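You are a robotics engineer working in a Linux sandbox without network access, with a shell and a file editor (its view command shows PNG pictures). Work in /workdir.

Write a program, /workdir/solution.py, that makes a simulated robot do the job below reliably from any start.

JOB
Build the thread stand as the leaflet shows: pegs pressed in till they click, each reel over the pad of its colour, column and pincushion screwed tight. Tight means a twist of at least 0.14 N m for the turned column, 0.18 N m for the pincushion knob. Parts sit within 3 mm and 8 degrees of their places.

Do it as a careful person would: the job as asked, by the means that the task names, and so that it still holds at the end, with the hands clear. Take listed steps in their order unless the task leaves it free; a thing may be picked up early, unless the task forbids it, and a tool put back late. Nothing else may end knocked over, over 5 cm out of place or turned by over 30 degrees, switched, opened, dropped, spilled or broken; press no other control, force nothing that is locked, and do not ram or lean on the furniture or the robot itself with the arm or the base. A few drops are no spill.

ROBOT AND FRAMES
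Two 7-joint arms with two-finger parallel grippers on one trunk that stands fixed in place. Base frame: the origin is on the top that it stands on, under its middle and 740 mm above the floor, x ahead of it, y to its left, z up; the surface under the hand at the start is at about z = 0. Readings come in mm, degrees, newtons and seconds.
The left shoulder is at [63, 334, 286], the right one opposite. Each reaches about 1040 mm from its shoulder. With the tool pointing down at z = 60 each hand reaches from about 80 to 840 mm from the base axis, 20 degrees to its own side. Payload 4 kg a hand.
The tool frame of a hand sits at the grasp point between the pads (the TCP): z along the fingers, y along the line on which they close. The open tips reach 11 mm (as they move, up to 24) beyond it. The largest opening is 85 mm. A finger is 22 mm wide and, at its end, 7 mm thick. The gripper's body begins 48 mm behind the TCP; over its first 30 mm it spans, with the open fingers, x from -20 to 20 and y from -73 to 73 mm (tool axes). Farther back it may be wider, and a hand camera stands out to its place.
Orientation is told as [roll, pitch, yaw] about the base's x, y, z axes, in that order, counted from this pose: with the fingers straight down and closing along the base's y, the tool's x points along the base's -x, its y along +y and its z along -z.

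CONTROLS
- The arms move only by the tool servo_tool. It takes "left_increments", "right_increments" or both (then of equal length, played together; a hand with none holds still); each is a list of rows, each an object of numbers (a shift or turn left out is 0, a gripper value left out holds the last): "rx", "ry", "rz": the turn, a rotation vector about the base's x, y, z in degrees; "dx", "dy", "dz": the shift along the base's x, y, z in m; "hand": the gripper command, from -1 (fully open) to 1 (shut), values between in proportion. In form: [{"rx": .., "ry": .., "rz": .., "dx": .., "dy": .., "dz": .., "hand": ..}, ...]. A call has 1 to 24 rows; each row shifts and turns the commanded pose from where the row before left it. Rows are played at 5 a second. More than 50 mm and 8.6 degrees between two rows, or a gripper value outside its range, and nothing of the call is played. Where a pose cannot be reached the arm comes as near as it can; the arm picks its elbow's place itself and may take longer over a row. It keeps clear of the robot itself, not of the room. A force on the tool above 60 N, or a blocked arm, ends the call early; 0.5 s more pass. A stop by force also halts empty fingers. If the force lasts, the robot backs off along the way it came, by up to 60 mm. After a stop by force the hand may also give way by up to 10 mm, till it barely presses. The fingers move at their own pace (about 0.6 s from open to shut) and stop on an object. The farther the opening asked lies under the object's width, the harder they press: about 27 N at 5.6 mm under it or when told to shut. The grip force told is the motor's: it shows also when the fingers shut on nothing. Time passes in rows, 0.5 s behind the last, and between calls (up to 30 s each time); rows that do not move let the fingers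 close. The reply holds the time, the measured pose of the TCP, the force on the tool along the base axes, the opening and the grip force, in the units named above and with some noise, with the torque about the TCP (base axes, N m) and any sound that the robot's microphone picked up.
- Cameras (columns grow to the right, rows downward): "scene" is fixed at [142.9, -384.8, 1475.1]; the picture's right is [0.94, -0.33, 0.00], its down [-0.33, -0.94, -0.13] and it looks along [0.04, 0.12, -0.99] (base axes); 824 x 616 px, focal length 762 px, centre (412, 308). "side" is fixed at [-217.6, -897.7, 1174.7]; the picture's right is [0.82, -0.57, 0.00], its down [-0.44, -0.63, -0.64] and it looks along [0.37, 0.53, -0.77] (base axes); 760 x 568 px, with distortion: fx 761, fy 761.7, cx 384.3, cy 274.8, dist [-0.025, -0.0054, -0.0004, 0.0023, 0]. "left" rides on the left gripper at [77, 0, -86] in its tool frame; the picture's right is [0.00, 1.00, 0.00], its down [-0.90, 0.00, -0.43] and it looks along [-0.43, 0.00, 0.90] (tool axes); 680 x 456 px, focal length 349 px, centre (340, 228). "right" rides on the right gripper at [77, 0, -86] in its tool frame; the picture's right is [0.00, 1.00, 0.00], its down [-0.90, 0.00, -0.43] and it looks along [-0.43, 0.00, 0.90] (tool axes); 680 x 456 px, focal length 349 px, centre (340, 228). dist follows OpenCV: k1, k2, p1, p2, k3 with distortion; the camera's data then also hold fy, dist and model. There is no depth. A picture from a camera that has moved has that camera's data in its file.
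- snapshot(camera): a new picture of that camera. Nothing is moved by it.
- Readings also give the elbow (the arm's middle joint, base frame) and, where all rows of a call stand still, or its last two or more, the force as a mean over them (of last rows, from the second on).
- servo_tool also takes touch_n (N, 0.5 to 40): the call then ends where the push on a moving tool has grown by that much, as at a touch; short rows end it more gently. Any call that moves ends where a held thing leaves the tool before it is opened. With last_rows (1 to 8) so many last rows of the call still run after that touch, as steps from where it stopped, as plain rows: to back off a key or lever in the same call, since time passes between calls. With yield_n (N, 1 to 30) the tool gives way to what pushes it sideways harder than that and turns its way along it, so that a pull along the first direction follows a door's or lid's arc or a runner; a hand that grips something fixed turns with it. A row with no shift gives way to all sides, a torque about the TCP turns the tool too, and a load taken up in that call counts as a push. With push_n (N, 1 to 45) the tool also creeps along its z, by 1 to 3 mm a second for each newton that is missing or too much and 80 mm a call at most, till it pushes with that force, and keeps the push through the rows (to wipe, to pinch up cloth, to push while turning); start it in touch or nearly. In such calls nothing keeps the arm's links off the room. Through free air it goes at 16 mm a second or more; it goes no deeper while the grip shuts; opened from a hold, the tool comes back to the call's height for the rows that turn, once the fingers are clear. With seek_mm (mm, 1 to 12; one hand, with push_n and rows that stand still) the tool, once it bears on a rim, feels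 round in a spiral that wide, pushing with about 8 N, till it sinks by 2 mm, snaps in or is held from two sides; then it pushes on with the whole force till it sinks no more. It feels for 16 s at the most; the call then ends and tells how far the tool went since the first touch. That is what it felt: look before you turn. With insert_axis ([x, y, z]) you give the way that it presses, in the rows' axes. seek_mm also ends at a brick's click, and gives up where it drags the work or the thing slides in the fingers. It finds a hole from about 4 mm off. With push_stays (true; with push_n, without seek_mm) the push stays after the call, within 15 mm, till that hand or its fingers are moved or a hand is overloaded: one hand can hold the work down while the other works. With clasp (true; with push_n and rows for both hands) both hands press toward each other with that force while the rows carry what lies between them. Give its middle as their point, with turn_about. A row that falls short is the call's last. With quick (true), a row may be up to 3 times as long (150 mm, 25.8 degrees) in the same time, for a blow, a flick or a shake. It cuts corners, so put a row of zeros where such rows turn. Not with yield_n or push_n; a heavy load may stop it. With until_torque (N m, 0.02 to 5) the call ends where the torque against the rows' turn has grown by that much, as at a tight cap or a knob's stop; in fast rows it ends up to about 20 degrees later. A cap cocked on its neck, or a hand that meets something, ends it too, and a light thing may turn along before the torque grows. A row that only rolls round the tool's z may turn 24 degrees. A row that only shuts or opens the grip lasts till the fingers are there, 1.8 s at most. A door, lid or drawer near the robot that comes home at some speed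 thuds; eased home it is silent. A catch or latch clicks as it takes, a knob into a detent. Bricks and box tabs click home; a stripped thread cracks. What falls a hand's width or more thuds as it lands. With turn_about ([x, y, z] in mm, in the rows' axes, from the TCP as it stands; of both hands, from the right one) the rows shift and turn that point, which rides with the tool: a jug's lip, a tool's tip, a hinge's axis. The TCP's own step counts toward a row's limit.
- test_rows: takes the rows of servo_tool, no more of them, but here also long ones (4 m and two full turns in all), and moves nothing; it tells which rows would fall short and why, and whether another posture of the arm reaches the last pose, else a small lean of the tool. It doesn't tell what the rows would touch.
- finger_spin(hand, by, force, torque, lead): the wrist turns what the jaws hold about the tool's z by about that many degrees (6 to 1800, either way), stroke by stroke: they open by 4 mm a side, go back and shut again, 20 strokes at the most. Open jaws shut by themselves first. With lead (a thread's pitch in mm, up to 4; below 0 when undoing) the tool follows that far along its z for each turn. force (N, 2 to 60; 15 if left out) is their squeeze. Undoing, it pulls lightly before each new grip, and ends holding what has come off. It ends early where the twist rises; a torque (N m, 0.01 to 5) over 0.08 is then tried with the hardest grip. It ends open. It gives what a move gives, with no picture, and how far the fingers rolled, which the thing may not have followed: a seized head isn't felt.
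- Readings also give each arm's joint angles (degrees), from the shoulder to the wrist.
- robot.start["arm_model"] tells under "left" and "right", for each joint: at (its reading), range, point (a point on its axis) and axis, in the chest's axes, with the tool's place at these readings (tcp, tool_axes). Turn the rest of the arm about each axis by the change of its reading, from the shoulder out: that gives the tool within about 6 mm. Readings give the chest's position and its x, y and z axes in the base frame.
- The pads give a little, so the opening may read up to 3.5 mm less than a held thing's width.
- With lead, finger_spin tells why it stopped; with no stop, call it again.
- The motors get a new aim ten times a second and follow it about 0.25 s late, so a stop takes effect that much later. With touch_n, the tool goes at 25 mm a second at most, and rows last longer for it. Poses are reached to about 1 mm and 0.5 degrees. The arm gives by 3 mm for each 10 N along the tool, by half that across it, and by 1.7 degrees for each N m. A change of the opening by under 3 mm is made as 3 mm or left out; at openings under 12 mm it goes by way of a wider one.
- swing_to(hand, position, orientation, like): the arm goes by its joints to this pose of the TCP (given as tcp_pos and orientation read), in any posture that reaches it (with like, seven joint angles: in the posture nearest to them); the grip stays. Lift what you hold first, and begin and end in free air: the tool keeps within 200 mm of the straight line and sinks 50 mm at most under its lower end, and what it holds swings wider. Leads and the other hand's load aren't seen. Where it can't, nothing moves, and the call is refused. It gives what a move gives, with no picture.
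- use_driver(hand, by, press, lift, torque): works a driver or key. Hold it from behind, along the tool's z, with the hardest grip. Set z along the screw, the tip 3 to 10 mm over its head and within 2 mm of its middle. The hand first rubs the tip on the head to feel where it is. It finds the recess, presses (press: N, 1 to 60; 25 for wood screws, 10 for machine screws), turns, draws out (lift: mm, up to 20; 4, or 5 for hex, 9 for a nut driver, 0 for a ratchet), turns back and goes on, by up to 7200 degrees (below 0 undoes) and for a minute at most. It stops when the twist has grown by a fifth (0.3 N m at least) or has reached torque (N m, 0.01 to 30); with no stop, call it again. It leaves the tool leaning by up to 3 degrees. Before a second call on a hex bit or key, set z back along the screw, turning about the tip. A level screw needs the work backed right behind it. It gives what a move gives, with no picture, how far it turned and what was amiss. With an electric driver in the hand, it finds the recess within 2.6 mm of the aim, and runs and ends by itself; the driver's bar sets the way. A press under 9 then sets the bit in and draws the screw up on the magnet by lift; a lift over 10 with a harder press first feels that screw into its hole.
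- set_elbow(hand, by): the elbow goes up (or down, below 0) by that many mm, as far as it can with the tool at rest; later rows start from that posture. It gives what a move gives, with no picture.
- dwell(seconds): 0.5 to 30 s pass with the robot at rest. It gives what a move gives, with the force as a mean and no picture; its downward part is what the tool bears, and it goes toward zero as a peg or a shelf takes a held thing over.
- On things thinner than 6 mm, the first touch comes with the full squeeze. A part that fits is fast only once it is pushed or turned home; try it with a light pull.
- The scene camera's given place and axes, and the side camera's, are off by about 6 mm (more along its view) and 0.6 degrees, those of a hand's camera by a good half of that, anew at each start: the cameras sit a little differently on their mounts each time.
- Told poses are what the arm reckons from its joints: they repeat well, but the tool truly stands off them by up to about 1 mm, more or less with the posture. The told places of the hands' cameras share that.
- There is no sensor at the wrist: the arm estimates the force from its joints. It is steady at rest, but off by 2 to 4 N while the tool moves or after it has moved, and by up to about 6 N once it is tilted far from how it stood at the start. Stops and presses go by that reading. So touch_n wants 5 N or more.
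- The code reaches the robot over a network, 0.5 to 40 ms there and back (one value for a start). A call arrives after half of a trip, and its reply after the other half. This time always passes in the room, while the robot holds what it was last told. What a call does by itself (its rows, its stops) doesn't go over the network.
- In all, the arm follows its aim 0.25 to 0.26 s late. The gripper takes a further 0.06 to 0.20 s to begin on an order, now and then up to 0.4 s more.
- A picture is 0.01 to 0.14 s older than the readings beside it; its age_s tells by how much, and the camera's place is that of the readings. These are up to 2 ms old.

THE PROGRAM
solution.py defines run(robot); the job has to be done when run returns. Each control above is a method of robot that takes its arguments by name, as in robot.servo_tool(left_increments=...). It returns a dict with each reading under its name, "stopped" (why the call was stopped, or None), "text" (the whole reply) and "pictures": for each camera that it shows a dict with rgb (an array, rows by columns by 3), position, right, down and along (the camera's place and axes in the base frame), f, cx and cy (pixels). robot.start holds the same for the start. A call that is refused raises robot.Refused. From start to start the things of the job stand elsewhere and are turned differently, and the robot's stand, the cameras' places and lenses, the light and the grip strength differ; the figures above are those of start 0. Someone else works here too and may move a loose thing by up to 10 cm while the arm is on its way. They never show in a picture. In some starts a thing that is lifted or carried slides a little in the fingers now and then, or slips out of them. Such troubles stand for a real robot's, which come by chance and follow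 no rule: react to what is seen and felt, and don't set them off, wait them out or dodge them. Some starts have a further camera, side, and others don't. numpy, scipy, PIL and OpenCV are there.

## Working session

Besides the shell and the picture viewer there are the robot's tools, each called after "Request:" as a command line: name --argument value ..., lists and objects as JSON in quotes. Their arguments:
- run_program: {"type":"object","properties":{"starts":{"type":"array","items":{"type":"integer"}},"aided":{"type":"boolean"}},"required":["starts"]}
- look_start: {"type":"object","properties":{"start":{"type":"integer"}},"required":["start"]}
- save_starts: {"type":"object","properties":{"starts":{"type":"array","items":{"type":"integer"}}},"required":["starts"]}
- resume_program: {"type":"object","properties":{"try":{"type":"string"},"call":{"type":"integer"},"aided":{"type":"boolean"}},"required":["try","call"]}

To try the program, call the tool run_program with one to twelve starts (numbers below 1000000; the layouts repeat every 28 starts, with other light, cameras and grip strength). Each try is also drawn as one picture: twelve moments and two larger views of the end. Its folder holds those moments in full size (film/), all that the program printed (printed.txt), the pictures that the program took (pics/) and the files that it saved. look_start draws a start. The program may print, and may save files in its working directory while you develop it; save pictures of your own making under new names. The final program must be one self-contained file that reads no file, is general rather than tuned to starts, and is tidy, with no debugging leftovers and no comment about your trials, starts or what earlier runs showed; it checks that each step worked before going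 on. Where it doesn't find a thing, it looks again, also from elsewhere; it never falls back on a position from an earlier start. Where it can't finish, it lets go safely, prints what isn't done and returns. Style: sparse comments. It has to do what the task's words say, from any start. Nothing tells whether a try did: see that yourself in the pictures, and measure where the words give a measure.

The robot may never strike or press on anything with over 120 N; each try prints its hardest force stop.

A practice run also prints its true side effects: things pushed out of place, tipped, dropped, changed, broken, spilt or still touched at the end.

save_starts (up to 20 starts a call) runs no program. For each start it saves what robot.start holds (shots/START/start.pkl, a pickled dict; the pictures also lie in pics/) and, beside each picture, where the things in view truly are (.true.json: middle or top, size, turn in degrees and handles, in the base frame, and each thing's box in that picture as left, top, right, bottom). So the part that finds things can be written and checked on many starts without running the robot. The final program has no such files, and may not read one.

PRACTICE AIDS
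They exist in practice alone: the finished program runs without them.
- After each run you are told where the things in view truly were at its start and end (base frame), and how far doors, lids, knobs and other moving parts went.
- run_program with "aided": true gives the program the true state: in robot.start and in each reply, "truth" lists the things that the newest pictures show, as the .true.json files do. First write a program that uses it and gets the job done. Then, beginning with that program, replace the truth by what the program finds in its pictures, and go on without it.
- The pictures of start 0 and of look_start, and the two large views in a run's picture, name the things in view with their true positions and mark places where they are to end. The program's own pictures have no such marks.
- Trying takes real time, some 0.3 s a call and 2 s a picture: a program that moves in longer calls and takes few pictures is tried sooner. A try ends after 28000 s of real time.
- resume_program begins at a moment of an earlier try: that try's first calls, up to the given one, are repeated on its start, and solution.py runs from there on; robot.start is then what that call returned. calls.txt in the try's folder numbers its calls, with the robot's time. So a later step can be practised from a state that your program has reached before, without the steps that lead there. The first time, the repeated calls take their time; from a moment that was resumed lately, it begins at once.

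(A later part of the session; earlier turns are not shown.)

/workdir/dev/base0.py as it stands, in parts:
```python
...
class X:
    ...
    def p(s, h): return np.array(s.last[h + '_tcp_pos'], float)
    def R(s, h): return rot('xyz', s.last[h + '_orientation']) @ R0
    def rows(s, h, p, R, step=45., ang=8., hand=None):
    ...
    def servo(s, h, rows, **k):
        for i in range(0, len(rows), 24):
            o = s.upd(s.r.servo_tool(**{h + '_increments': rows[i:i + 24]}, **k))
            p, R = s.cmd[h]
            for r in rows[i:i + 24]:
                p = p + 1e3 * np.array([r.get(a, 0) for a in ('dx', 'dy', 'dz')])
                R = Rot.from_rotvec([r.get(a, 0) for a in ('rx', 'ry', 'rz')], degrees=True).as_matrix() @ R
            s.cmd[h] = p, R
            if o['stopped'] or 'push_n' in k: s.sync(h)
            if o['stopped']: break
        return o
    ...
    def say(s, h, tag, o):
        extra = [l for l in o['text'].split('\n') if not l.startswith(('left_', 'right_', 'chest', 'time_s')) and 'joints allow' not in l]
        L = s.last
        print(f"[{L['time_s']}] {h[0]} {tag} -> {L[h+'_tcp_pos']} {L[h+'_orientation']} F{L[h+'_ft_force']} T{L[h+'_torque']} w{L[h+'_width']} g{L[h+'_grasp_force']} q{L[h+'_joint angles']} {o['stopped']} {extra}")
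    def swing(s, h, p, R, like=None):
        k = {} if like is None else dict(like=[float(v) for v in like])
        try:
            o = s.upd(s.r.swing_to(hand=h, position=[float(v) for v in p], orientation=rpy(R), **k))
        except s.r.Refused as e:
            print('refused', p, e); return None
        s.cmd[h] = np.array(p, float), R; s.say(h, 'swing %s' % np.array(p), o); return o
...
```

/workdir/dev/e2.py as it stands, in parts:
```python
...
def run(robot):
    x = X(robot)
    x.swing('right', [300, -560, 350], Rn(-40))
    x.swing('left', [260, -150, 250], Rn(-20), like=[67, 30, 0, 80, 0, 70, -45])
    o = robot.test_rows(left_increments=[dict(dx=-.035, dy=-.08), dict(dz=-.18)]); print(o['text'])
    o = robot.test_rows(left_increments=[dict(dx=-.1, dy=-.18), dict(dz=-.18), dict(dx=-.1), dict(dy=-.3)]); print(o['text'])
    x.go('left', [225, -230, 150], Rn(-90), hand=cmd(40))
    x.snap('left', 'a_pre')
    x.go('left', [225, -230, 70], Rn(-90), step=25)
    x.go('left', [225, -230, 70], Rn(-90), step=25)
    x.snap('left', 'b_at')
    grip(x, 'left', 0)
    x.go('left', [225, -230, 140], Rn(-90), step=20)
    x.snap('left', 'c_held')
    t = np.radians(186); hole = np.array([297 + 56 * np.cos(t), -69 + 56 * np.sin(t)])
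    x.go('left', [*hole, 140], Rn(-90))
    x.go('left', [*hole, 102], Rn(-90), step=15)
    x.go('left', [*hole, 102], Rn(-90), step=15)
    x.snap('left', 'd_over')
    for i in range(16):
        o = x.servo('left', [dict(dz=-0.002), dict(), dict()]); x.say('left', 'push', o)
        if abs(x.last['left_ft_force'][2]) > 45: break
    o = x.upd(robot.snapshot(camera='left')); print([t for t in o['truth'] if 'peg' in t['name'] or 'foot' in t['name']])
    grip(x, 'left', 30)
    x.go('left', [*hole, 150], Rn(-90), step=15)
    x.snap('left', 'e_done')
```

View /workdir/my/a.png

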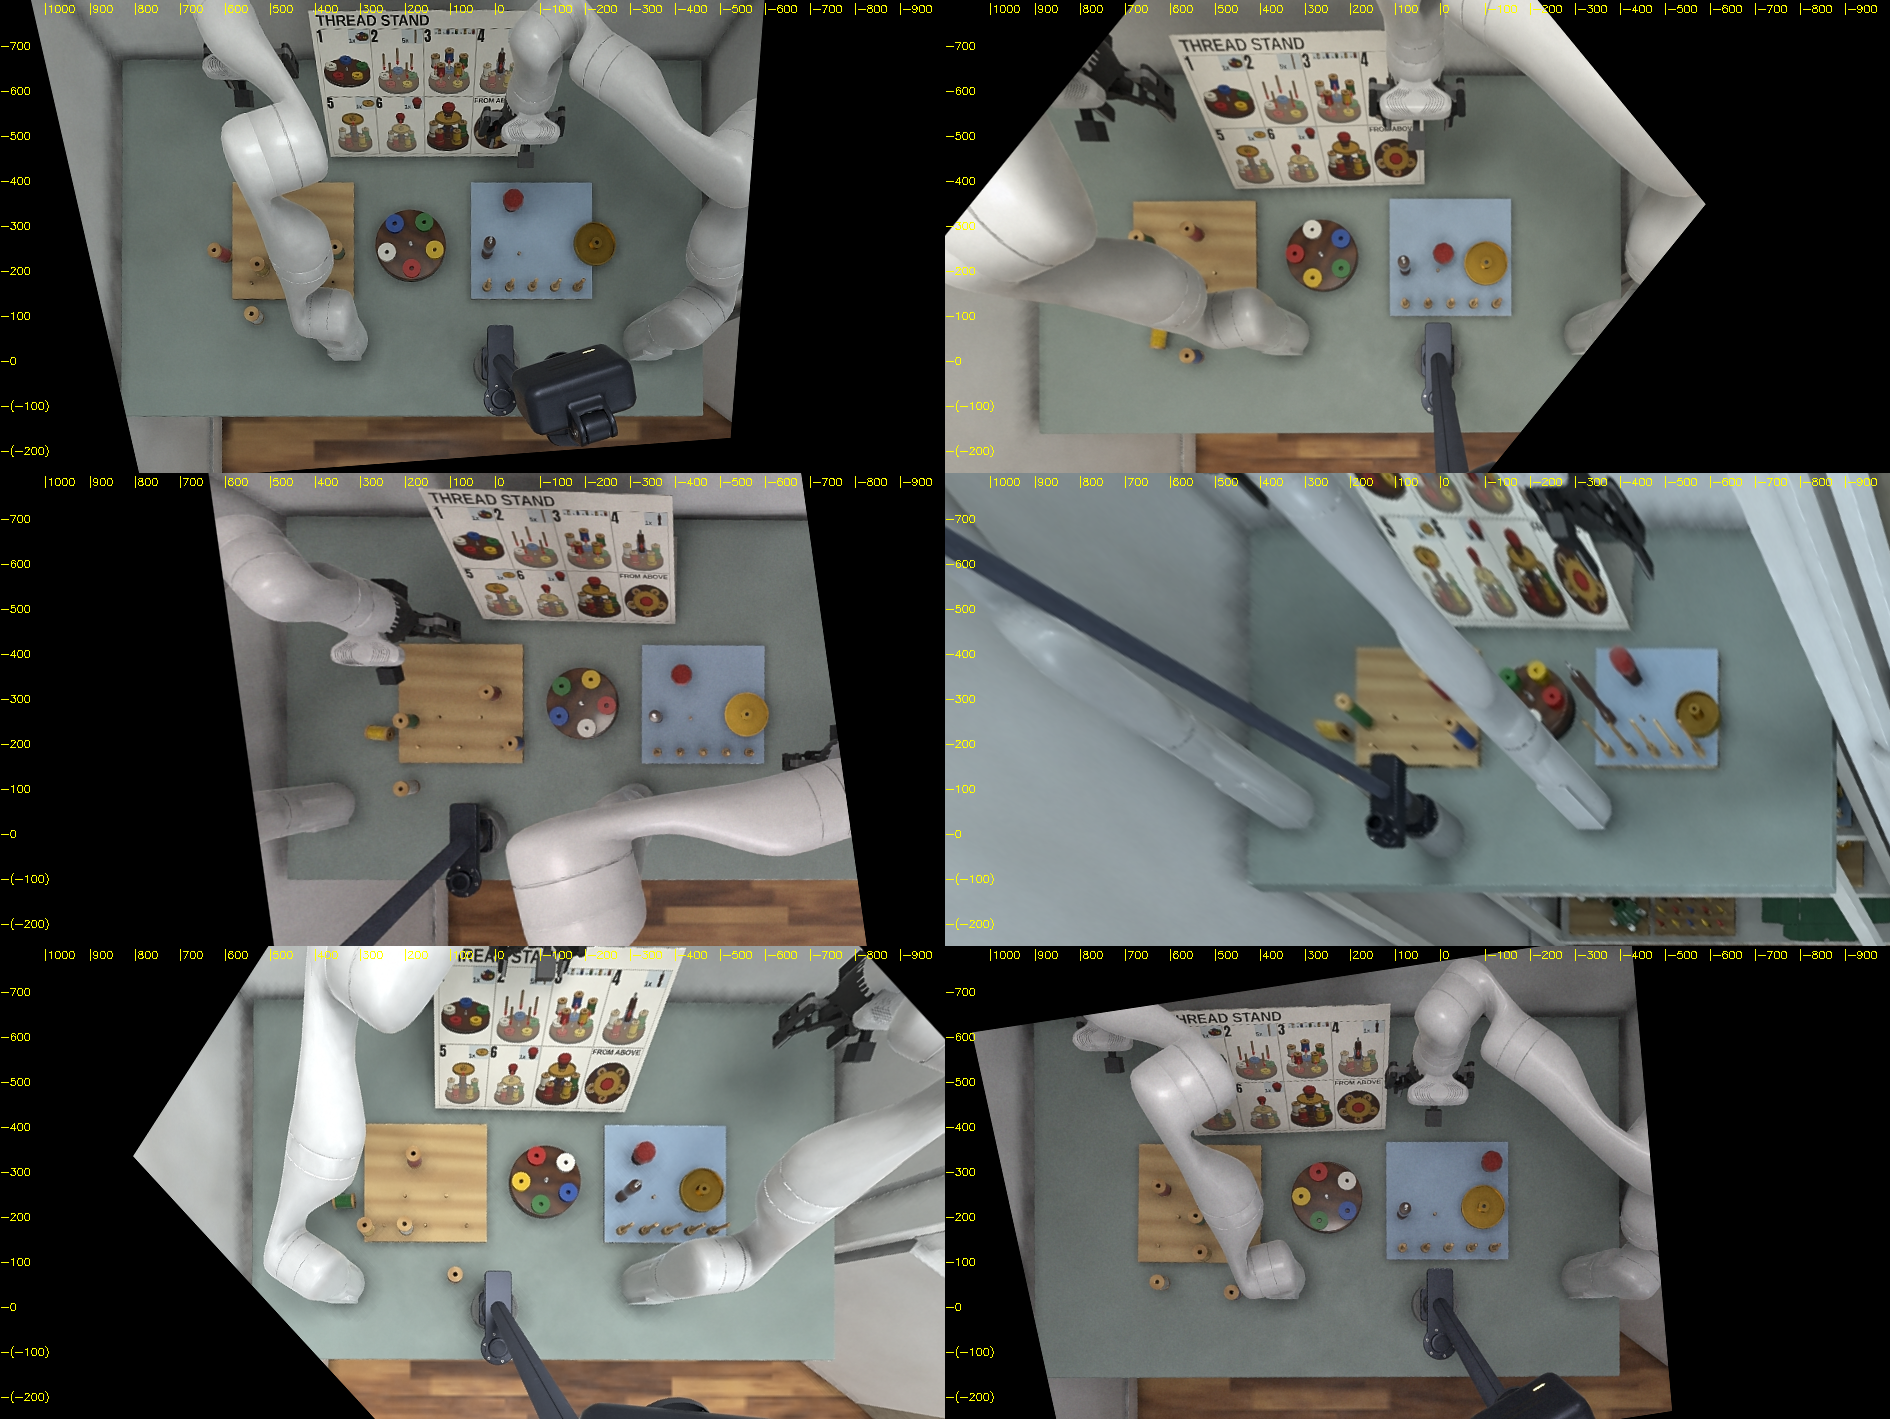

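```bash
cd /workdir/dev; cat > p1_geom.py <<'E'
"""Builds the thread stand: five pegs, five reels, the column, the pin dish and the pincushion knob.

Lengths are in mm, angles in degrees. Every part is a solid of revolution, placed by the middle of its
underside (base) and its axis. A pose of a hand is a pair (TCP position, matrix of the tool's axes).
"""
import itertools

import cv2
import numpy as np
from scipy import ndimage
from scipy.optimize import least_squares
from scipy.spatial.transform import Rotation

UP = np.array([0.0, 0.0, 1.0])
LEVEL = np.diag([-1.0, 1.0, -1.0])
DOWNWARD = np.diag([1.0, -1.0, -1.0])

COLOURS = ('red', 'yellow', 'green', 'blue', 'white')
BOARD_TOP = 8.0
FOOT_RADIUS, FOOT_TOP, STUD_TOP = 78.0, 22.0, 35.0
PAD_CIRCLE, PAD_TOP = 57.0, 32.0
PITCH = 1.25


class Trouble(Exception):
    """A step did not work, but may on another attempt."""


class GiveUp(Exception):
    """The job cannot be finished."""


def unit(v):
    return v / np.linalg.norm(v, axis=-1, keepdims=True)


def about(axis, degrees):
    return Rotation.from_rotvec(np.multiply.outer(degrees, axis), degrees=True).as_matrix()


def rotvec(R):
    return Rotation.from_matrix(R).as_rotvec(degrees=True)


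def angle(a, b):
    return np.degrees(np.arccos(np.clip(np.dot(a, b), -1, 1)))


def wrap(degrees):
    return (degrees + 180) % 360 - 180


def heading(v):
    return np.degrees(np.arctan2(v[..., 1], v[..., 0]))


def flat(degrees):
    a = np.radians(degrees)
    return np.stack([np.cos(a), np.sin(a), np.zeros_like(a)], -1)


def gap(a, b):
    return np.linalg.norm((np.asarray(a) - b)[..., :2], axis=-1)


def frame(axis):
    """Axes whose z is the given one and whose y is level."""
    y = np.cross(UP, axis)
    y = unit(y) if np.linalg.norm(y) > 1e-6 else np.array([0.0, 1.0, 0.0])
    return np.column_stack([np.cross(y, axis), y, axis])


def align(a, b):
    """The smallest turn that takes direction a to direction b."""
    n = np.cross(a, b)
    return about(unit(n), angle(a, b)) if np.linalg.norm(n) > 1e-9 else np.eye(3)


class Shape:
    """Outline: (radius, height, material up to the next corner), from the underside out, up and in."""

    def __init__(self, outline, seat=None, width=None, leans=(0,)):
        self.corners = np.array([c[:2] for c in outline], float)
        self.materials = [c[2] for c in outline[:-1]]
        self.radius, self.height = self.corners.max(0)
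        self.seat, self.width, self.leans = seat, width, leans
        self.cloud = self.surface(7.0)[0]

    def surface(self, step):
        """Points, normals, areas and face numbers, about a step apart."""
        out = []
        for i, (a, b) in enumerate(zip(self.corners, self.corners[1:])):
            length = np.linalg.norm(b - a)
            rings = int(np.ceil(length / step))
            out_r, out_z = (b - a)[::-1] * [1, -1] / length
            for k in range(rings):
                r, z = a + (b - a) * (k + 0.5) / rings
                n = max(6, int(2 * np.pi * r / step))
                ring = flat((np.arange(n) + k % 2 / 2) * 360 / n)
                out.append((ring * r + UP * z, ring * out_r + UP * out_z,
                            np.full(n, 2 * np.pi * r * length / rings / n), np.full(n, i)))
        return [np.concatenate(column) for column in zip(*out)]


def reel_shape(colour):
    return Shape([(0, 0, 'hole'), (5, 0, 'wood'), (16, 0, 'wood'), (16, 5, 'wood'), (15, 5, colour), (15, 41, 'wood'),
                  (16, 41, 'wood'), (16, 46, 'wood'), (5, 46, 'hole'), (0, 46, None)],
                 seat=32, width=32, leans=(0, 10, 20, 30, 45, 60))


PEG = Shape([(0, 0, 'wood'), (3.2, 0, 'wood'), (4, 0.8, 'wood'), (4, 67.2, 'wood'), (3.2, 68, 'wood'), (0, 68, None)],
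            seat=54, width=8, leans=(0, 10, 20, 30, 40))
SOCKET = Shape([(0, 0, 'wood'), (9.5, 0, 'wood'), (9.5, 16, 'wood'), (5, 16, 'hole'), (0, 16, None)])
COLUMN = Shape([(0, 0, 'dark'), (12, 0, 'dark'), (12, 17, 'dark'), (8.5, 22, 'dark'), (8.5, 44, 'dark'),
                (12.3, 52, 'dark'), (12.3, 85, 'dark'), (3.8, 85, 'steel'), (3.8, 109, 'steel'), (0, 109, None)],
               seat=72, width=24.7, leans=(0, 10, 20, 30))
DISH = Shape([(0, 0, 'hole'), (4.5, 0, 'brass'), (48, 0, 'brass'), (48, 9, 'brass'), (45, 9, 'brass'), (45, 3, 'brass'),
              (11.5, 3, 'brass'), (11.5, 16, 'brass'), (4.5, 16, 'hole'), (0, 16, None)],
             seat=12, width=23, leans=(0, 8, 15))
KNOB = Shape([(0, 0, 'dark'), (14, 0, 'dark'), (14, 12, 'dark'), (17, 12, 'dark'), (17, 20, 'red'), (23, 33, 'red'),
              (18.5, 45, 'red'), (0, 50, None)], seat=35, width=46, leans=(0, 10, 20))
DISC = Shape([(0, 0, 'dark'), (FOOT_RADIUS, 0, 'dark'), (FOOT_RADIUS, FOOT_TOP, 'dark'), (3.8, FOOT_TOP, 'steel'),
              (3.8, STUD_TOP, 'steel'), (0, STUD_TOP, None)])
REELS = {c: reel_shape(c) for c in COLOURS}
PADS = {c: Shape([(0, 0, c), (20, 0, c), (20, 10, c), (4.3, 10, 'hole'), (0, 10, None)]) for c in COLOURS}


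class Thing:
    def __init__(self, name, shape, base, axis=UP):
        self.name, self.shape = name, shape
        self.base, self.axis = np.array(base, float), np.array(axis, float)

    def at(self, base, axis=None):
        return Thing(self.name, self.shape, base, self.axis if axis is None else axis)

    def carried(self, pose):
        return self.at(pose[0] + pose[1] @ self.base, pose[1] @ self.axis)

    def relative(self, pose):
        return self.at((self.base - pose[0]) @ pose[1], self.axis @ pose[1])

    def flipped(self):
        return self.at(self.top, -self.axis)

    @property
    def top(self):
        return self.base + self.axis * self.shape.height

    @property
    def middle(self):
        return self.base + self.axis * self.shape.height / 2

    @property
    def tilt(self):
        return angle(self.axis, UP)

    def cloud(self):
        return self.base + self.shape.cloud @ frame(self.axis).T


class Foot:
    """The foot's middle on the table, its turn, and the pads' colours going round."""

    def __init__(self, base, turn, order):
        self.base, self.turn, self.order = np.array(base, float), turn, tuple(order)

    def place(self, colour=None):
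        if colour is None:
            return self.base.copy()
        return self.base + PAD_CIRCLE * flat(self.turn + 72.0 * self.order.index(colour))

    def pieces(self):
        pads = [Thing(c + ' pad', PADS[c], self.place(c) + UP * FOOT_TOP) for c in self.order]
        return [Thing('foot', DISC, self.base)] + pads
E
cat > p3_arm.py <<'E'


# ---------------------------------------------------------------- arms

UPPER_ARM, FOREARM, WRIST = 420.8, 314.3, 309.5
JAW_SPAN = 85.0


def tip_reach(opening):
    """How far the fingertips lie beyond the TCP."""
    return np.sqrt(57.0 ** 2 - (opening / 2 - 5.5) ** 2) - 33.0


def hand_boxes(opening, closing_to=None):
    """Low and high corners, in tool axes with y mirrored, of the room that fingers, body and camera take."""
    closing_to = opening if closing_to is None else closing_to
    inner, outer, tip, back = closing_to / 2, opening / 2, tip_reach(closing_to), tip_reach(opening)
    boxes = np.array([[-11, inner, back - 18, 11, outer + 8, tip],
                      [-12, inner, back - 40, 12, outer + 16, back - 18],
                      [-20, inner, -50, 20, outer + 31, back - 40],
                      [-20, 0, -78, 20, max(outer + 31, 60), -48],
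                      [-44, 0, -130, 44, 62, -78],
                      [-47, 0, -350, 47, 47, -130],
                      [30, 0, -122, 105, 25, -66],
                      [30, 0, -205, 85, 50, -140]], float)
    return boxes[:, :3], boxes[:, 3:]


def box_corners(boxes):
    low, high = boxes
    picks = np.array(list(itertools.product((0, 1), repeat=3)))
    low = low * [1, 0, 1] - high * [0, 1, 0]
    return low[:, None] + picks * (high - low)[:, None]


def box_distance(points, boxes):
    """Distance of points in tool axes to each box."""
    q = np.concatenate([points[:, :1], np.abs(points[:, 1:2]), points[:, 2:]], 1)[:, None]
    return np.linalg.norm(np.maximum(np.maximum(boxes[0] - q, q - boxes[1]), 0), axis=2)


def tube(a, b, radius, step=18.0):
    a, b = np.array(a, float), np.array(b, float)
    ring = flat(np.linspace(0, 360, int(6.3 * radius / step), endpoint=False)) @ frame(unit(b - a)).T * radius
    line = np.linspace(a, b, int(np.linalg.norm(b - a) / step) + 2)
    return (line[:, None] + ring).reshape(-1, 3)


class Link:
    """The robot's calls, with its newest readings and what it has heard."""

    def __init__(self, robot):
        self.robot, self.now, self.sounds = robot, dict(robot.start), []

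    def call(self, name, **arguments):
        reply = getattr(self.robot, name)(**arguments)
        self.now.update(reply)
        self.sounds += [line for line in reply['text'].splitlines() if line.startswith('heard')]
        return reply


class Arm:
    def __init__(self, link, name):
        self.link, self.name = link, name
        self.side = 1 if name == 'left' else -1
        chest = np.array(link.now['chest position'])
        self.shoulder = np.append(link.now['arm_model'][name]['point'][0][:2], 0) + chest
        self.aim = self.pose
        self.opening = self.read('width')
        self.held = None
        self.parked = False

    def read(self, what):
        return np.array(self.link.now[f'{self.name}_{what}'], float)

    @property
    def pose(self):
        return self.read('tcp_pos'), Rotation.from_euler('xyz', self.read('orientation'), degrees=True).as_matrix() @ LEVEL

    def posture(self, p, R):
        """Joint angles with the elbow straight up, and where the elbow and wrist then lie."""
        wrist = p - WRIST * R[..., 2]
        w = wrist - self.shoulder
        r, d = np.hypot(w[..., 0], w[..., 1]), np.linalg.norm(w, axis=-1)
        bend = 180 - np.degrees(np.arccos(np.clip((UPPER_ARM ** 2 + FOREARM ** 2 - d ** 2) / (2 * UPPER_ARM * FOREARM), -1, 1)))
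        lean = np.degrees(np.arctan2(r, w[..., 2]) - np.arccos(np.clip((UPPER_ARM ** 2 + d ** 2 - FOREARM ** 2) / (2 * UPPER_ARM * d), -1, 1)))
        turn, y = about(UP, heading(w)), np.array([0.0, 1.0, 0.0])
        M = np.swapaxes(turn @ about(y, lean + bend), -1, -2) @ R
        q5, q7 = heading(M[..., 2]), wrap(np.degrees(np.arctan2(M[..., 2, 1], -M[..., 2, 0])) - 180)
        q6 = np.degrees(np.arccos(np.clip(M[..., 2, 2], -1, 1)))
        s = self.side
        joints = np.stack([-s * heading(w), lean, 0 * lean, bend, s * q5, q6, s * q7], -1)
        return joints, self.shoulder + UPPER_ARM * (turn @ about(y, lean))[..., 2], wrist

    def strain(self, p, R):
        """A cost that grows toward the joints' limits and is infinite beyond them."""
        q, _, wrist = self.posture(p, R)
        slack = np.stack([140 - abs(q[..., 0]), q[..., 1] + 25, 143 - q[..., 3], q[..., 3] - 18, 110 - abs(q[..., 4]),
                          q[..., 5] - 10, 113 - q[..., 5], 165 - abs(q[..., 6]), gap(wrist, self.shoulder) / 4 - 25], -1)
        scale = np.array([20, 10, 5, 10, 30, 8, 8, 25, 10])
        return np.where(slack.min(-1) > 0, np.exp(-np.maximum(slack, 0) / scale).sum(-1), np.inf)

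    def arc(self, a, b):
        """Poses from a to b along which the wrist goes round the shoulder and no joint winds up."""
        def describe(p, R):
            w = p - WRIST * R[:, 2] - self.shoulder
            local = about(UP, -heading(w)) @ R
            tilt = align(-UP, local[:, 2])
            return np.array([np.hypot(*w[:2]), heading(w), p[2], *rotvec(tilt)[:2], heading((tilt.T @ local)[:, 0])])

        def build(v):
            R = about(UP, v[1]) @ Rotation.from_rotvec([v[3], v[4], 0], degrees=True).as_matrix() @ about(UP, v[5]) @ DOWNWARD
            p = self.shoulder + v[0] * flat(v[1]) + WRIST * R[:, 2]
            return np.array([p[0], p[1], v[2]]), R

        start, end = describe(*a), describe(*b)
        fine = [build(v) for v in np.linspace(start, end, 9)]
        n = max(max(np.linalg.norm(q[0] - p[0]) / 45, np.linalg.norm(rotvec(q[1] @ p[1].T)) / 8) for p, q in zip(fine, fine[1:]))
        return [build(v) for v in np.linspace(start, end, int(np.ceil(8 * n)) + 1)[1:]]

    @staticmethod
    def line(a, b, step=45.0, turn=8.0):
        shift, spin = b[0] - a[0], rotvec(b[1] @ a[1].T)
        n = int(np.ceil(max(np.linalg.norm(shift) / step, np.linalg.norm(spin) / turn, 1e-6)))
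        return [(a[0] + shift * k / n, Rotation.from_rotvec(spin * k / n, degrees=True).as_matrix() @ a[1]) for k in range(1, n + 1)]

    def rows(self, poses):
        return [dict(zip(('dx', 'dy', 'dz', 'rx', 'ry', 'rz'), map(float, [*(b[0] - a[0]) / 1000, *rotvec(b[1] @ a[1].T)])))
                for a, b in zip([self.aim] + poses, poses)]

    def can_follow(self, poses):
        keys = [poses[i] for i in np.unique(np.linspace(0, len(poses) - 1, 24).round().astype(int))]
        try:
            return 'fall short' not in self.link.call('test_rows', **{self.name + '_increments': self.rows(keys)})['text']
        except self.link.robot.Refused:
            return False

    def follow(self, poses, opening=None, **options):
        """Plays the poses; returns why it stopped early, or None."""
        self.parked = False
        for i in range(0, len(poses), 24):
            rows = self.rows(poses[i:i + 24])
            if opening is not None:
                self.opening = opening
                rows[0]['hand'] = float(np.clip(1 - 2 * opening / JAW_SPAN, -1, 1))
            stopped = self.link.call('servo_tool', **{self.name + '_increments': rows}, **options)['stopped']
            self.aim = self.pose if stopped or 'push_n' in options else poses[i:i + 24][-1]
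            if stopped:
                return stopped
        return None

    def travel(self, poses, opening=None):
        """Goes through free air and comes to rest."""
        stopped = self.follow(poses + poses[-1:], opening)
        if stopped:
            raise Trouble(f'the {self.name} arm was stopped: {stopped}')
        miss = np.linalg.norm(self.pose[0] - poses[-1][0])
        if miss > 2.5 or np.linalg.norm(rotvec(self.pose[1] @ poses[-1][1].T)) > 1.5:
            self.aim = self.pose
            if miss > 25 or self.follow(self.line(self.aim, poses[-1]) + poses[-1:]) or np.linalg.norm(self.pose[0] - poses[-1][0]) > 4:
                self.aim = self.pose
                raise Trouble(f'the {self.name} arm fell short')

    def shifted(self, by):
        return self.aim[0] + by, self.aim[1]

    def settle(self, pose, point, within=0.3):
        """Trims the aim until a point fixed in the tool is measured to lie where it would at the pose."""
        for _ in range(3):
            p, R = self.pose
            miss = pose[0] + pose[1] @ point - p - R @ point
            if np.linalg.norm(miss * [1, 1, 0.4]) < within:
                return
            self.follow([self.shifted(np.clip(miss, -6, 6))])

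    def jaws(self, opening):
        self.follow([self.aim], opening)
        for _ in range(2):
            if abs(self.read('width') - opening) < 2.5 or (opening == 0 and self.read('grasp_force') > 12):
                break
            self.follow([self.aim] * 2)
        return float(self.read('width'))

    def swing(self, pose):
        """Takes the pose with the elbow up, whatever the posture was."""
        self.link.call('swing_to', hand=self.name, position=pose[0].tolist(), like=self.posture(*pose)[0].tolist(),
                       orientation=Rotation.from_matrix(pose[1] @ LEVEL).as_euler('xyz', degrees=True).tolist())
        self.aim = pose if np.linalg.norm(self.pose[0] - pose[0]) < 2.5 else self.pose

    def elbow_astray(self):
        return np.linalg.norm(self.read('elbow') - self.posture(*self.pose)[1])
E
cat > p4_plan.py <<'E'


# ---------------------------------------------------------------- planning

SPINS = np.arange(0.0, 360.0, 15.0)
LEAFLET_SLOPE = 0.5


class Room:
    """What the hands have to keep clear of."""

    def __init__(self, ground, arms):
        self.ground = ground
        posts = [tube(a.shoulder * [1, 1, 0], a.shoulder + UP * 50, 56) for a in arms]
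        plate = np.mgrid[-110:76:15.4, -30:31:15, 85:131:15].reshape(3, -1).T
        self.robot = np.concatenate(posts + [tube([0, 0, 0], [0, 0, 85], 48), plate, tube([0, 0, 130], [-150, 0, 800], 24)])
        self.things = np.zeros((0, 3))

    def furnish(self, things):
        self.things = np.concatenate([t.cloud() for t in things])

    def clearance(self, pose, opening, closing_to=None, held=None):
        """The least room that the hand, and what it holds, has left after the margins."""
        p, R = pose
        boxes = hand_boxes(opening, closing_to)
        corners = p + box_corners(boxes) @ R.T
        rest = corners[1:].reshape(-1, 3)
        tips = p + np.mgrid[-11:12:11, -1:2:2, 0:1].reshape(3, -1).T @ np.diag([1, boxes[1][0, 1], 0]) @ R.T + boxes[1][0, 2] * R[:, 2]
        room = [10 * (tips[:, 2] - self.ground.height(tips) - 0.8).min() + 2, rest[:, 2].min() - BOARD_TOP - 2,
                self.inside(corners.reshape(-1, 3))]
        for cloud, margin in ((self.things, np.array([2.5, 3, 4, 5, 6, 8, 7, 8])), (self.robot, 10)):
            local = (cloud - p) @ R
            local = local[(abs(local[:, :2]) < 140).all(1) & (local[:, 2] < 60)]
            if len(local):
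                room.append((box_distance(local, boxes) - margin).min())
        if held is not None:
            load = held.carried(pose)
            local = (np.concatenate([self.things, self.robot]) - load.middle) @ frame(load.axis)
            out = np.maximum([np.hypot(*local[:, :2].T) - load.shape.radius, abs(local[:, 2]) - load.shape.height / 2], 0)
            room += [np.hypot(*out).min() - 8, load.cloud()[:, 2].min() - BOARD_TOP - 6]
        return min(room)

    def inside(self, points, radius=0.0):
        """The least distance to the side walls and the leaflet's slope."""
        g = self.ground
        far = g.far + LEAFLET_SLOPE * np.minimum(points[..., 2], 300) - points[..., 0]
        return min(far.min(), points[..., 1].min() - g.right - 10, g.left - 10 - points[..., 1].max()) - radius

    def fits(self, arm, poses):
        """Whether the joints allow the poses, one after the other, with the links inside the room."""
        p, R = (np.array(column) for column in zip(*poses))
        q, elbow, wrist = arm.posture(p, R)
        return (np.isfinite(arm.strain(p, R)).all() and (abs(np.diff(q, axis=0)) < 60).all()
                and self.inside(np.stack([elbow, wrist]), 45) > 0)

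    def route(self, arm, a, b, opening, held=None):
        """Up, across at the lowest height that is free, and down; None if there is no way."""
        first = max(a[0][2], b[0][2])
        for height in np.arange(first, max(first + 1, 380), 25):
            above = [(np.append(pose[0][:2], height), pose[1]) for pose in (a, b)]
            across = arm.arc(*above)
            poses = arm.line(a, above[0]) + across + arm.line(above[1], b)
            inner = [pose for pose in across if min(gap(pose[0], a[0]), gap(pose[0], b[0])) > 15]
            if (all(self.clearance(pose, opening, held=held) > 8 for pose in inner)
                    and all(self.clearance(pose, opening, held=held) > 0 for pose in across) and self.fits(arm, poses[1:] or poses)):
                return poses
        return None

    def shaft(self, arm, pose, way, length, opening, closing_to=None):
        """The clearance along a straight approach that ends at the pose; below zero if it is not free."""
        poses = [(pose[0] + way * s, pose[1]) for s in np.linspace(0, length, int(length / 22) + 2)]
        room = self.clearance(pose, opening, closing_to)
        if room < 0 or not self.fits(arm, poses):
            return -1.0
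        return min([room] + [self.clearance(q, opening) for q in poses[1:]])


class Grasp:
    """A way to take a part: the turn about its axis, and the tool's lean from that axis toward the camera's side."""

    def __init__(self, arm, spin, lean, flip=False):
        self.arm, self.spin, self.lean, self.flip = arm, spin, lean, flip
        self.axes = None

    def orient(self, thing):
        """The part as this grasp takes it; a reel is the same either way up."""
        if self.axes is None:
            return thing.flipped() if self.flip else thing
        return thing.flipped() if thing.axis @ self.axes[:, 2] < 0 and thing.shape in REELS.values() else thing

    def pose(self, thing, ground):
        thing = self.orient(thing)
        shape = thing.shape
        if self.axes is None:
            self.axes = frame(thing.axis) @ about(UP, self.spin)
        R = align(self.axes[:, 2], thing.axis) @ self.axes @ about(np.array([0.0, 1.0, 0.0]), -self.lean) @ DOWNWARD
        p = thing.base + thing.axis * shape.seat - R[:, 2] * (tip_reach(shape.width) - 12)
        spread = np.linspace(shape.width / 2, self.opening(shape) / 2 + 8, 3)
        tips = p + np.array([[x, s * y, tip_reach(shape.width)] for x in (-11, 11) for s in (-1, 1) for y in spread]) @ R.T
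        back = (ground.height(tips) + 1.0 - tips[:, 2]).max() / max(-R[2, 2], 0.3)
        if shape is DISH:
            back = max(back, (4.5 - (tips - thing.base) @ thing.axis).max())
        self.bite = 12 - max(back, 0) + 11 * np.sin(np.radians(min(abs(self.lean), 90 - abs(self.lean) if thing.tilt > 50 else 90)))
        return p - R[:, 2] * max(back, 0), R

    @staticmethod
    def opening(shape):
        return shape.width + (22 if shape is KNOB else 18)

    @staticmethod
    def way(pose):
        """The direction from which the open fingers come: from above, along their faces."""
        y = pose[1][:, 1]
        return unit(UP - y * y[2])


def rise(thing):
    """How far above its grasp the hand looks at a part, and lifts it to."""
    return 75.0 if thing.shape in (PEG, COLUMN) else 65.0


def set_down(held, base, spin, axis=UP):
    """The pose that puts the held part on the base point, with the hand turned by spin about the part."""
    R = frame(axis) @ about(UP, spin) @ DOWNWARD @ align(held.axis, -UP)
    return base - R @ held.base, R


class Planner:
    def __init__(self, room, arms):
        self.room, self.arms = room, arms

    def grasps(self, thing, leans):
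        """Free grasps with their poses, the easiest first."""
        found = []
        flips = (False, True) if thing.shape in REELS.values() and thing.tilt > 50 else (False,)
        spins = (0.0, 180.0) if thing.tilt > 50 else SPINS
        for arm, flip, lean, spin in itertools.product(self.arms, flips, leans, spins):
            grasp = Grasp(arm, spin, lean, flip)
            pose = grasp.pose(thing, self.room.ground)
            cost = float(arm.strain(*pose)) + abs(lean) / 25 + angle(-pose[1][:, 2], UP) / 100 + 0.5 * arm.parked
            cost += abs(arm.posture(*pose)[0][6]) / 300
            if np.isfinite(cost) and pose[1][2, 2] < -0.4 and grasp.bite > min(thing.shape.width / 3, 6):
                found.append((cost, grasp, pose))
        found.sort(key=lambda entry: entry[0])
        for cost, grasp, pose in found:
            room = self.room.shaft(grasp.arm, pose, Grasp.way(pose), rise(thing), Grasp.opening(thing.shape), thing.shape.width)
            if room >= 0:
                yield cost + np.exp(-room / 4), grasp, pose

    def placings(self, arm, held, base, approach, axis=UP, spins=SPINS, wind=None):
        """Free poses that put the held part at the base point, the easiest first."""
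        found = []
        for spin in spins:
            pose = set_down(held, base, spin, axis)
            roll = arm.side * arm.posture(*pose)[0][6]
            cost = float(arm.strain(*pose)) + (abs(roll) / 300 if wind is None else abs(roll - wind) / 60)
            if np.isfinite(cost):
                room = self.room.shaft(arm, pose, UP, approach, held.shape.width + 12, held.shape.width)
                if room >= 0:
                    found.append((cost + np.exp(-room / 4), spin, pose))
        return sorted(found, key=lambda entry: entry[0])

    def transfers(self, thing, targets, leans, most=14):
        """Grasps paired with the best placing on one of the targets (base, approach, axis, wind), the cheapest first."""
        found, known, counts = [], {}, {}
        for cost, grasp, pose in self.grasps(thing, leans):
            key = grasp.arm.name, grasp.lean, grasp.flip
            held = grasp.orient(thing).relative(pose)
            counts[key] = counts.get(key, 0) + 1
            if key not in known:
                known[key] = [(option, target) for target in targets
                              for option in self.placings(grasp.arm, held, target[0], target[1], target[2], wind=target[3])[:4]]
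            if known[key] and counts[key] <= 4:
                turns = [option[0] + np.linalg.norm(rotvec(option[2][1] @ pose[1].T)) / 300 for option, _ in known[key]]
                option, target = known[key][int(np.argmin(turns))]
                found.append((cost + min(turns), grasp, target, option[1]))
                if len(found) >= most:
                    break
        return sorted(found, key=lambda entry: entry[0])
E
cat > t_plan.py <<'E'
import json,pickle,time,sys
exec(open('p1_geom.py').read()+open('p3_arm.py').read()+open('p4_plan.py').read())
np.set_printoptions(precision=1,suppress=True,linewidth=200)
exec(open('truthlib.py').read())
class R: pass
for s in (map(int,sys.argv[1:]) if sys.argv[1:] else range(28)):
    r=R(); r.start=pickle.load(open(f'../shots/{s}/start.pkl','rb')); L=Link(r); arms=[Arm(L,'left'),Arm(L,'right')]
    T=load_truth(s); foot,loose,ground=truth_world(T)
    room=Room(ground,arms); pl=Planner(room,arms)
    fixed=[Thing('socket',SOCKET,t.base) for t in loose if t.shape is PEG]
    steps=[('peg',c,22,25) for c in COLOURS]+[(c+' reel',c,32,70) for c in COLOURS]+[('column',None,22,25),('dish',None,107,35),('knob',None,123,20)]
    out=[];t0=time.time()
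    for name,c,z,app in steps:
        th=[t for t in loose if t.name==name][0]; loose.remove(th)
        room.furnish(foot.pieces()+fixed+loose)
        leans=sorted({s*l for l in th.shape.leans for s in(1,-1)}) if name!='knob' else [0]
        tr=pl.transfers(th,[(foot.place(c)+UP*z,app,UP,None)],leans)
        if tr: out.append(f"{name.replace(' reel','')}{'*' if th.tilt>50 else ''}:{tr[0][1].arm.name[0]}{tr[0][1].lean}")
        else:
            g=[(g.arm.name[0],g.lean) for _,g,_ in pl.grasps(th,leans+([90,-90] if th.tilt>50 else []))]
            out.append(f"{name}{'*' if th.tilt>50 else ''}:NONE{sorted(set(g))}")
        fixed.append(th.at(foot.place(c)+UP*z,UP))
    print(s,' '.join(out),'%.0fs'%(time.time()-t0),flush=True)
E
cat > truthlib.py <<'E'
import json
def load_truth(s):
    th={}
    for k in (s%28,s%28+28):
      for c in ['scene','right','left','side']:
        try: d=json.load(open(f'/workdir/shots/{k}/pics/000_{c}.true.json'))
        except Exception: continue
        for t in d['things']:
            key=(t['name'],round(t['centre'][1]/10) if 'peg' in t['name'] else 0)
            if k==s or key not in th: th[key]=t
    return list(th.values())
def truth_thing(t, hint=None):
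    n=t['name']
    if 'peg' in n: name,shape='peg',PEG
    elif 'cotton reel' in n: c=n.split()[0]; name,shape=c+' reel',REELS[c]
    elif 'column' in n: name,shape='column',COLUMN
    elif 'dish' in n: name,shape='dish',DISH
    elif 'knob' in n: name,shape='knob',KNOB
    else: return None
    c=np.array(t['centre'],float); tilt=t['tilt']
    if tilt>50: axis=flat(t['yaw']+0.)
    elif tilt>3 and hint is not None: axis=UP*np.cos(np.radians(tilt))+hint(c)*np.sin(np.radians(tilt))
    else: axis=UP; c[2]=t['foot_top_z'][0]+shape.height/2
    return Thing(name,shape,c-axis*shape.height/2,axis)
def truth_foot(t):
    return Foot([t['centre'][0],t['centre'][1],0],t['yaw']-90.,COLOURS)
class TruthGround:
    def __init__(s,bx,by):
        s.b=[(bx,by),(bx,by+530)]; s.far=bx+130; s.right=by-370; s.left=by+930
    def height(s,p):
        return np.max([8.*((abs(p[...,0]-x)<133)&(abs(p[...,1]-y)<138)) for x,y in s.b],0)
    def hint(s,c):
        x,y=min(s.b,key=lambda b:abs(b[1]-c[1])); d=c[:2]-[x,y]; i=int(np.argmax(abs(d)-[130,135])); v=np.zeros(3); v[i]=np.sign(d[i]); return v
    def spots(s):
        g=np.mgrid[120:s.far-50:25,s.right+100:s.left-100:25,0:1].reshape(3,-1).T.astype(float)
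        return g[np.all([(abs(g[:,0]-x)>165)|(abs(g[:,1]-y)>170) for x,y in s.b],0)]
def truth_world(T):
    col=[t for t in T if 'column' in t['name']][0]['centre']
    ground=TruthGround(col[0]+30,col[1]-100)
    foot=truth_foot([t for t in T if 'foot' in t['name']][0])
    loose=[x for x in (truth_thing(t,ground.hint) for t in T if 'peg' not in t['name']) if x]
    loose+=[Thing('peg',PEG,[col[0]-75,col[1]-50*i,8]) for i in range(5)]
    return foot,loose,ground
E
python3 t_plan.py
```

```text
0 peg:l0 peg:l10 peg:r-20 peg:r-10 peg:r-10 red:r0 yellow:r0 green:r0 blue:l0 white:r0 column:l10 dish:r0 knob:r0 6s
1 peg:r0 peg:r0 peg:l0 peg:l0 peg:l-10 red:l-20 yellow:l-10 green:r0 blue:r10 white:l-20 column:r0 dish:l0 knob:r0 5s
2 peg:l0 peg:l0 peg:l0 peg:l10 peg:r-20 red:r0 yellow:r0 green:r0 blue reel*:NONE[('r', -90), ('r', 90)] white reel*:NONE[] column:l0 dish:r-8 knob:l0 5s
3 peg:r0 peg:l0 peg:l0 peg:l0 peg:l-10 red:l-10 yellow:l-20 green:r0 blue reel*:NONE[] white:l-30 column:r0 dish:l0 knob:l0 5s
4 peg:l0 peg:l0 peg:l0 peg:l-10 peg:l-20 red:r0 yellow:r-10 green:r0 blue:r0 white:r10 column:l0 dish:r-15 knob:l0 5s
5 peg:l0 peg:l10 peg:l20 peg:r-10 peg:r-10 red:r0 yellow:r0 green:l0 blue:r0 white*:l60 column:l10 dish:r-8 knob:r0 5s
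6 peg:l0 peg:l-10 peg:l-20 peg:l20 peg:r-20 red:r0 yellow:r0 green*:l60 blue:r-10 white:r0 column:l0 dish:r-15 knob:l0 5s
7 peg:l0 peg:l-10 peg:l-20 peg:l20 peg:r-20 red:r0 yellow:r0 green:r-10 blue:r-20 white reel*:NONE[('l', 60), ('r', 90)] column:l0 dish:r-15 knob:l0 5s
8 peg:l0 peg:l10 peg:l20 peg:r-10 peg:r-10 red:r0 yellow:r0 green:l0 blue reel*:NONE[('l', -90), ('l', 60), ('l', 90), ('r', -90), ('r', 60), ('r', 90)] white:r0 column:l10 dish:r0 knob:r0 4s
9 peg:l0 peg:l0 peg:l0 peg:l10 peg:r-20 red:l0 yellow:r-10 green:r0 blue:r0 white:r0 column:l0 dish:r-8 knob:l0 5s
10 peg:r0 peg:r0 peg:r0 peg:l-10 peg:l-10 red:l-20 yellow reel*:NONE[('l', 60), ('l', 90)] green:l-20 blue:l-20 white:l-20 column:r0 dish:r-8 knob:r0 4s
11 peg:l0 peg:l-10 peg:l-20 peg:l20 peg:r-20 red:r-10 yellow:r-10 green:r0 blue:r-20 white:r-20 column:l0 dish:r-15 knob:r0 5s
12 peg:l0 peg:l10 peg:l20 peg:r-10 peg:r-10 red:r0 yellow:r0 green:r0 blue:r-10 white:r0 column:l10 dish:r-8 knob:r0 5s
13 peg:l0 peg:l10 peg:l20 peg:r-10 peg:r-10 red:l0 yellow:r-10 green:l0 blue*:l60 white:r0 column:l10 dish:r-8 knob:r0 4s
14 peg:l-20 peg:l20 peg:r-20 peg:r-10 peg:r-20 red:l0 yellow reel*:NONE[('r', -90), ('r', 90)] green:r0 blue:l0 white:r-20 column:l10 dish:r-8 knob:r0 4s
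15 peg:l0 peg:l0 peg:l0 peg:l10 peg:r-20 red:r0 yellow:r0 green:r0 blue:r0 white:r0 column:l0 dish:l8 knob:l0 5s
16 peg:r0 peg:r0 peg:l0 peg:l-10 peg:l-20 red reel*:NONE[('l', -60), ('l', 60)] yellow:l-20 green:l-20 blue:r-20 white:l-30 column:r0 dish:l-8 knob:r0 4s
17 peg:l0 peg:l0 peg:l0 peg:l10 peg:r-20 red:r0 yellow*:l60 green:l-10 blue:r0 white:r0 column:l0 dish:r-8 knob:l0 4s
18 peg:l0 peg:l0 peg:l0 peg:l-10 peg:l-20 red:r0 yellow:r0 green reel*:NONE[('l', 60)] blue:r-20 white:l-45 column:l0 dish:l0 knob:l0 4s
19 peg:l0 peg:l0 peg:l0 peg:l10 peg:r-20 red:l0 yellow:r0 green:r0 blue:r0 white:r0 column:l0 dish:r-8 knob:l0 5s
20 peg:l0 peg:l10 peg:l20 peg:r-10 peg:r-10 red:l0 yellow:r0 green:l0 blue:r-10 white:r0 column:l10 dish:r0 knob:r0 5s
21 peg:l0 peg:l10 peg:l20 peg:r-10 peg:r-10 red:l0 yellow:r0 green*:r-60 blue:l0 white reel*:NONE[('l', 60), ('r', -90), ('r', 90)] column:l10 dish:r0 knob:r0 4s
22 peg:l0 peg:l10 peg:l20 peg:r-10 peg:r-10 red:l0 yellow:r0 green:l-10 blue reel*:NONE[('l', 60)] white:r0 column:l10 dish:r0 knob:r0 4s
23 peg:r0 peg:r0 peg:l0 peg:r-10 peg:l-20 red:r10 yellow:l-20 green:l-10 blue:l-30 white:l-20 column:r0 dish:l-8 knob:r0 4s
24 peg:r0 peg:r0 peg:r0 peg:r0 peg:l-10 red:l-10 yellow:l-20 green:l-30 blue:l-30 white:l-10 column:r0 dish:r-8 knob:r0 4s
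25 peg:l0 peg:l0 peg:l0 peg:l10 peg:r-20 red:l0 yellow:r-20 green:r0 blue:r0 white:r0 column:l0 dish:r-8 knob:l0 5s
26 peg:l0 peg:l10 peg:l20 peg:r-10 peg:r-10 red:l0 yellow:r-10 green:l0 blue:l-10 white:r0 column:l10 dish:r-8 knob:r0 5s
27 peg:l0 peg:l0 peg:l0 peg:l10 peg:r-20 red:r0 yellow:r-20 green reel*:NONE[('l', 60)] blue:r0 white:r0 column:l0 dish:r-8 knob:l0 5s
```

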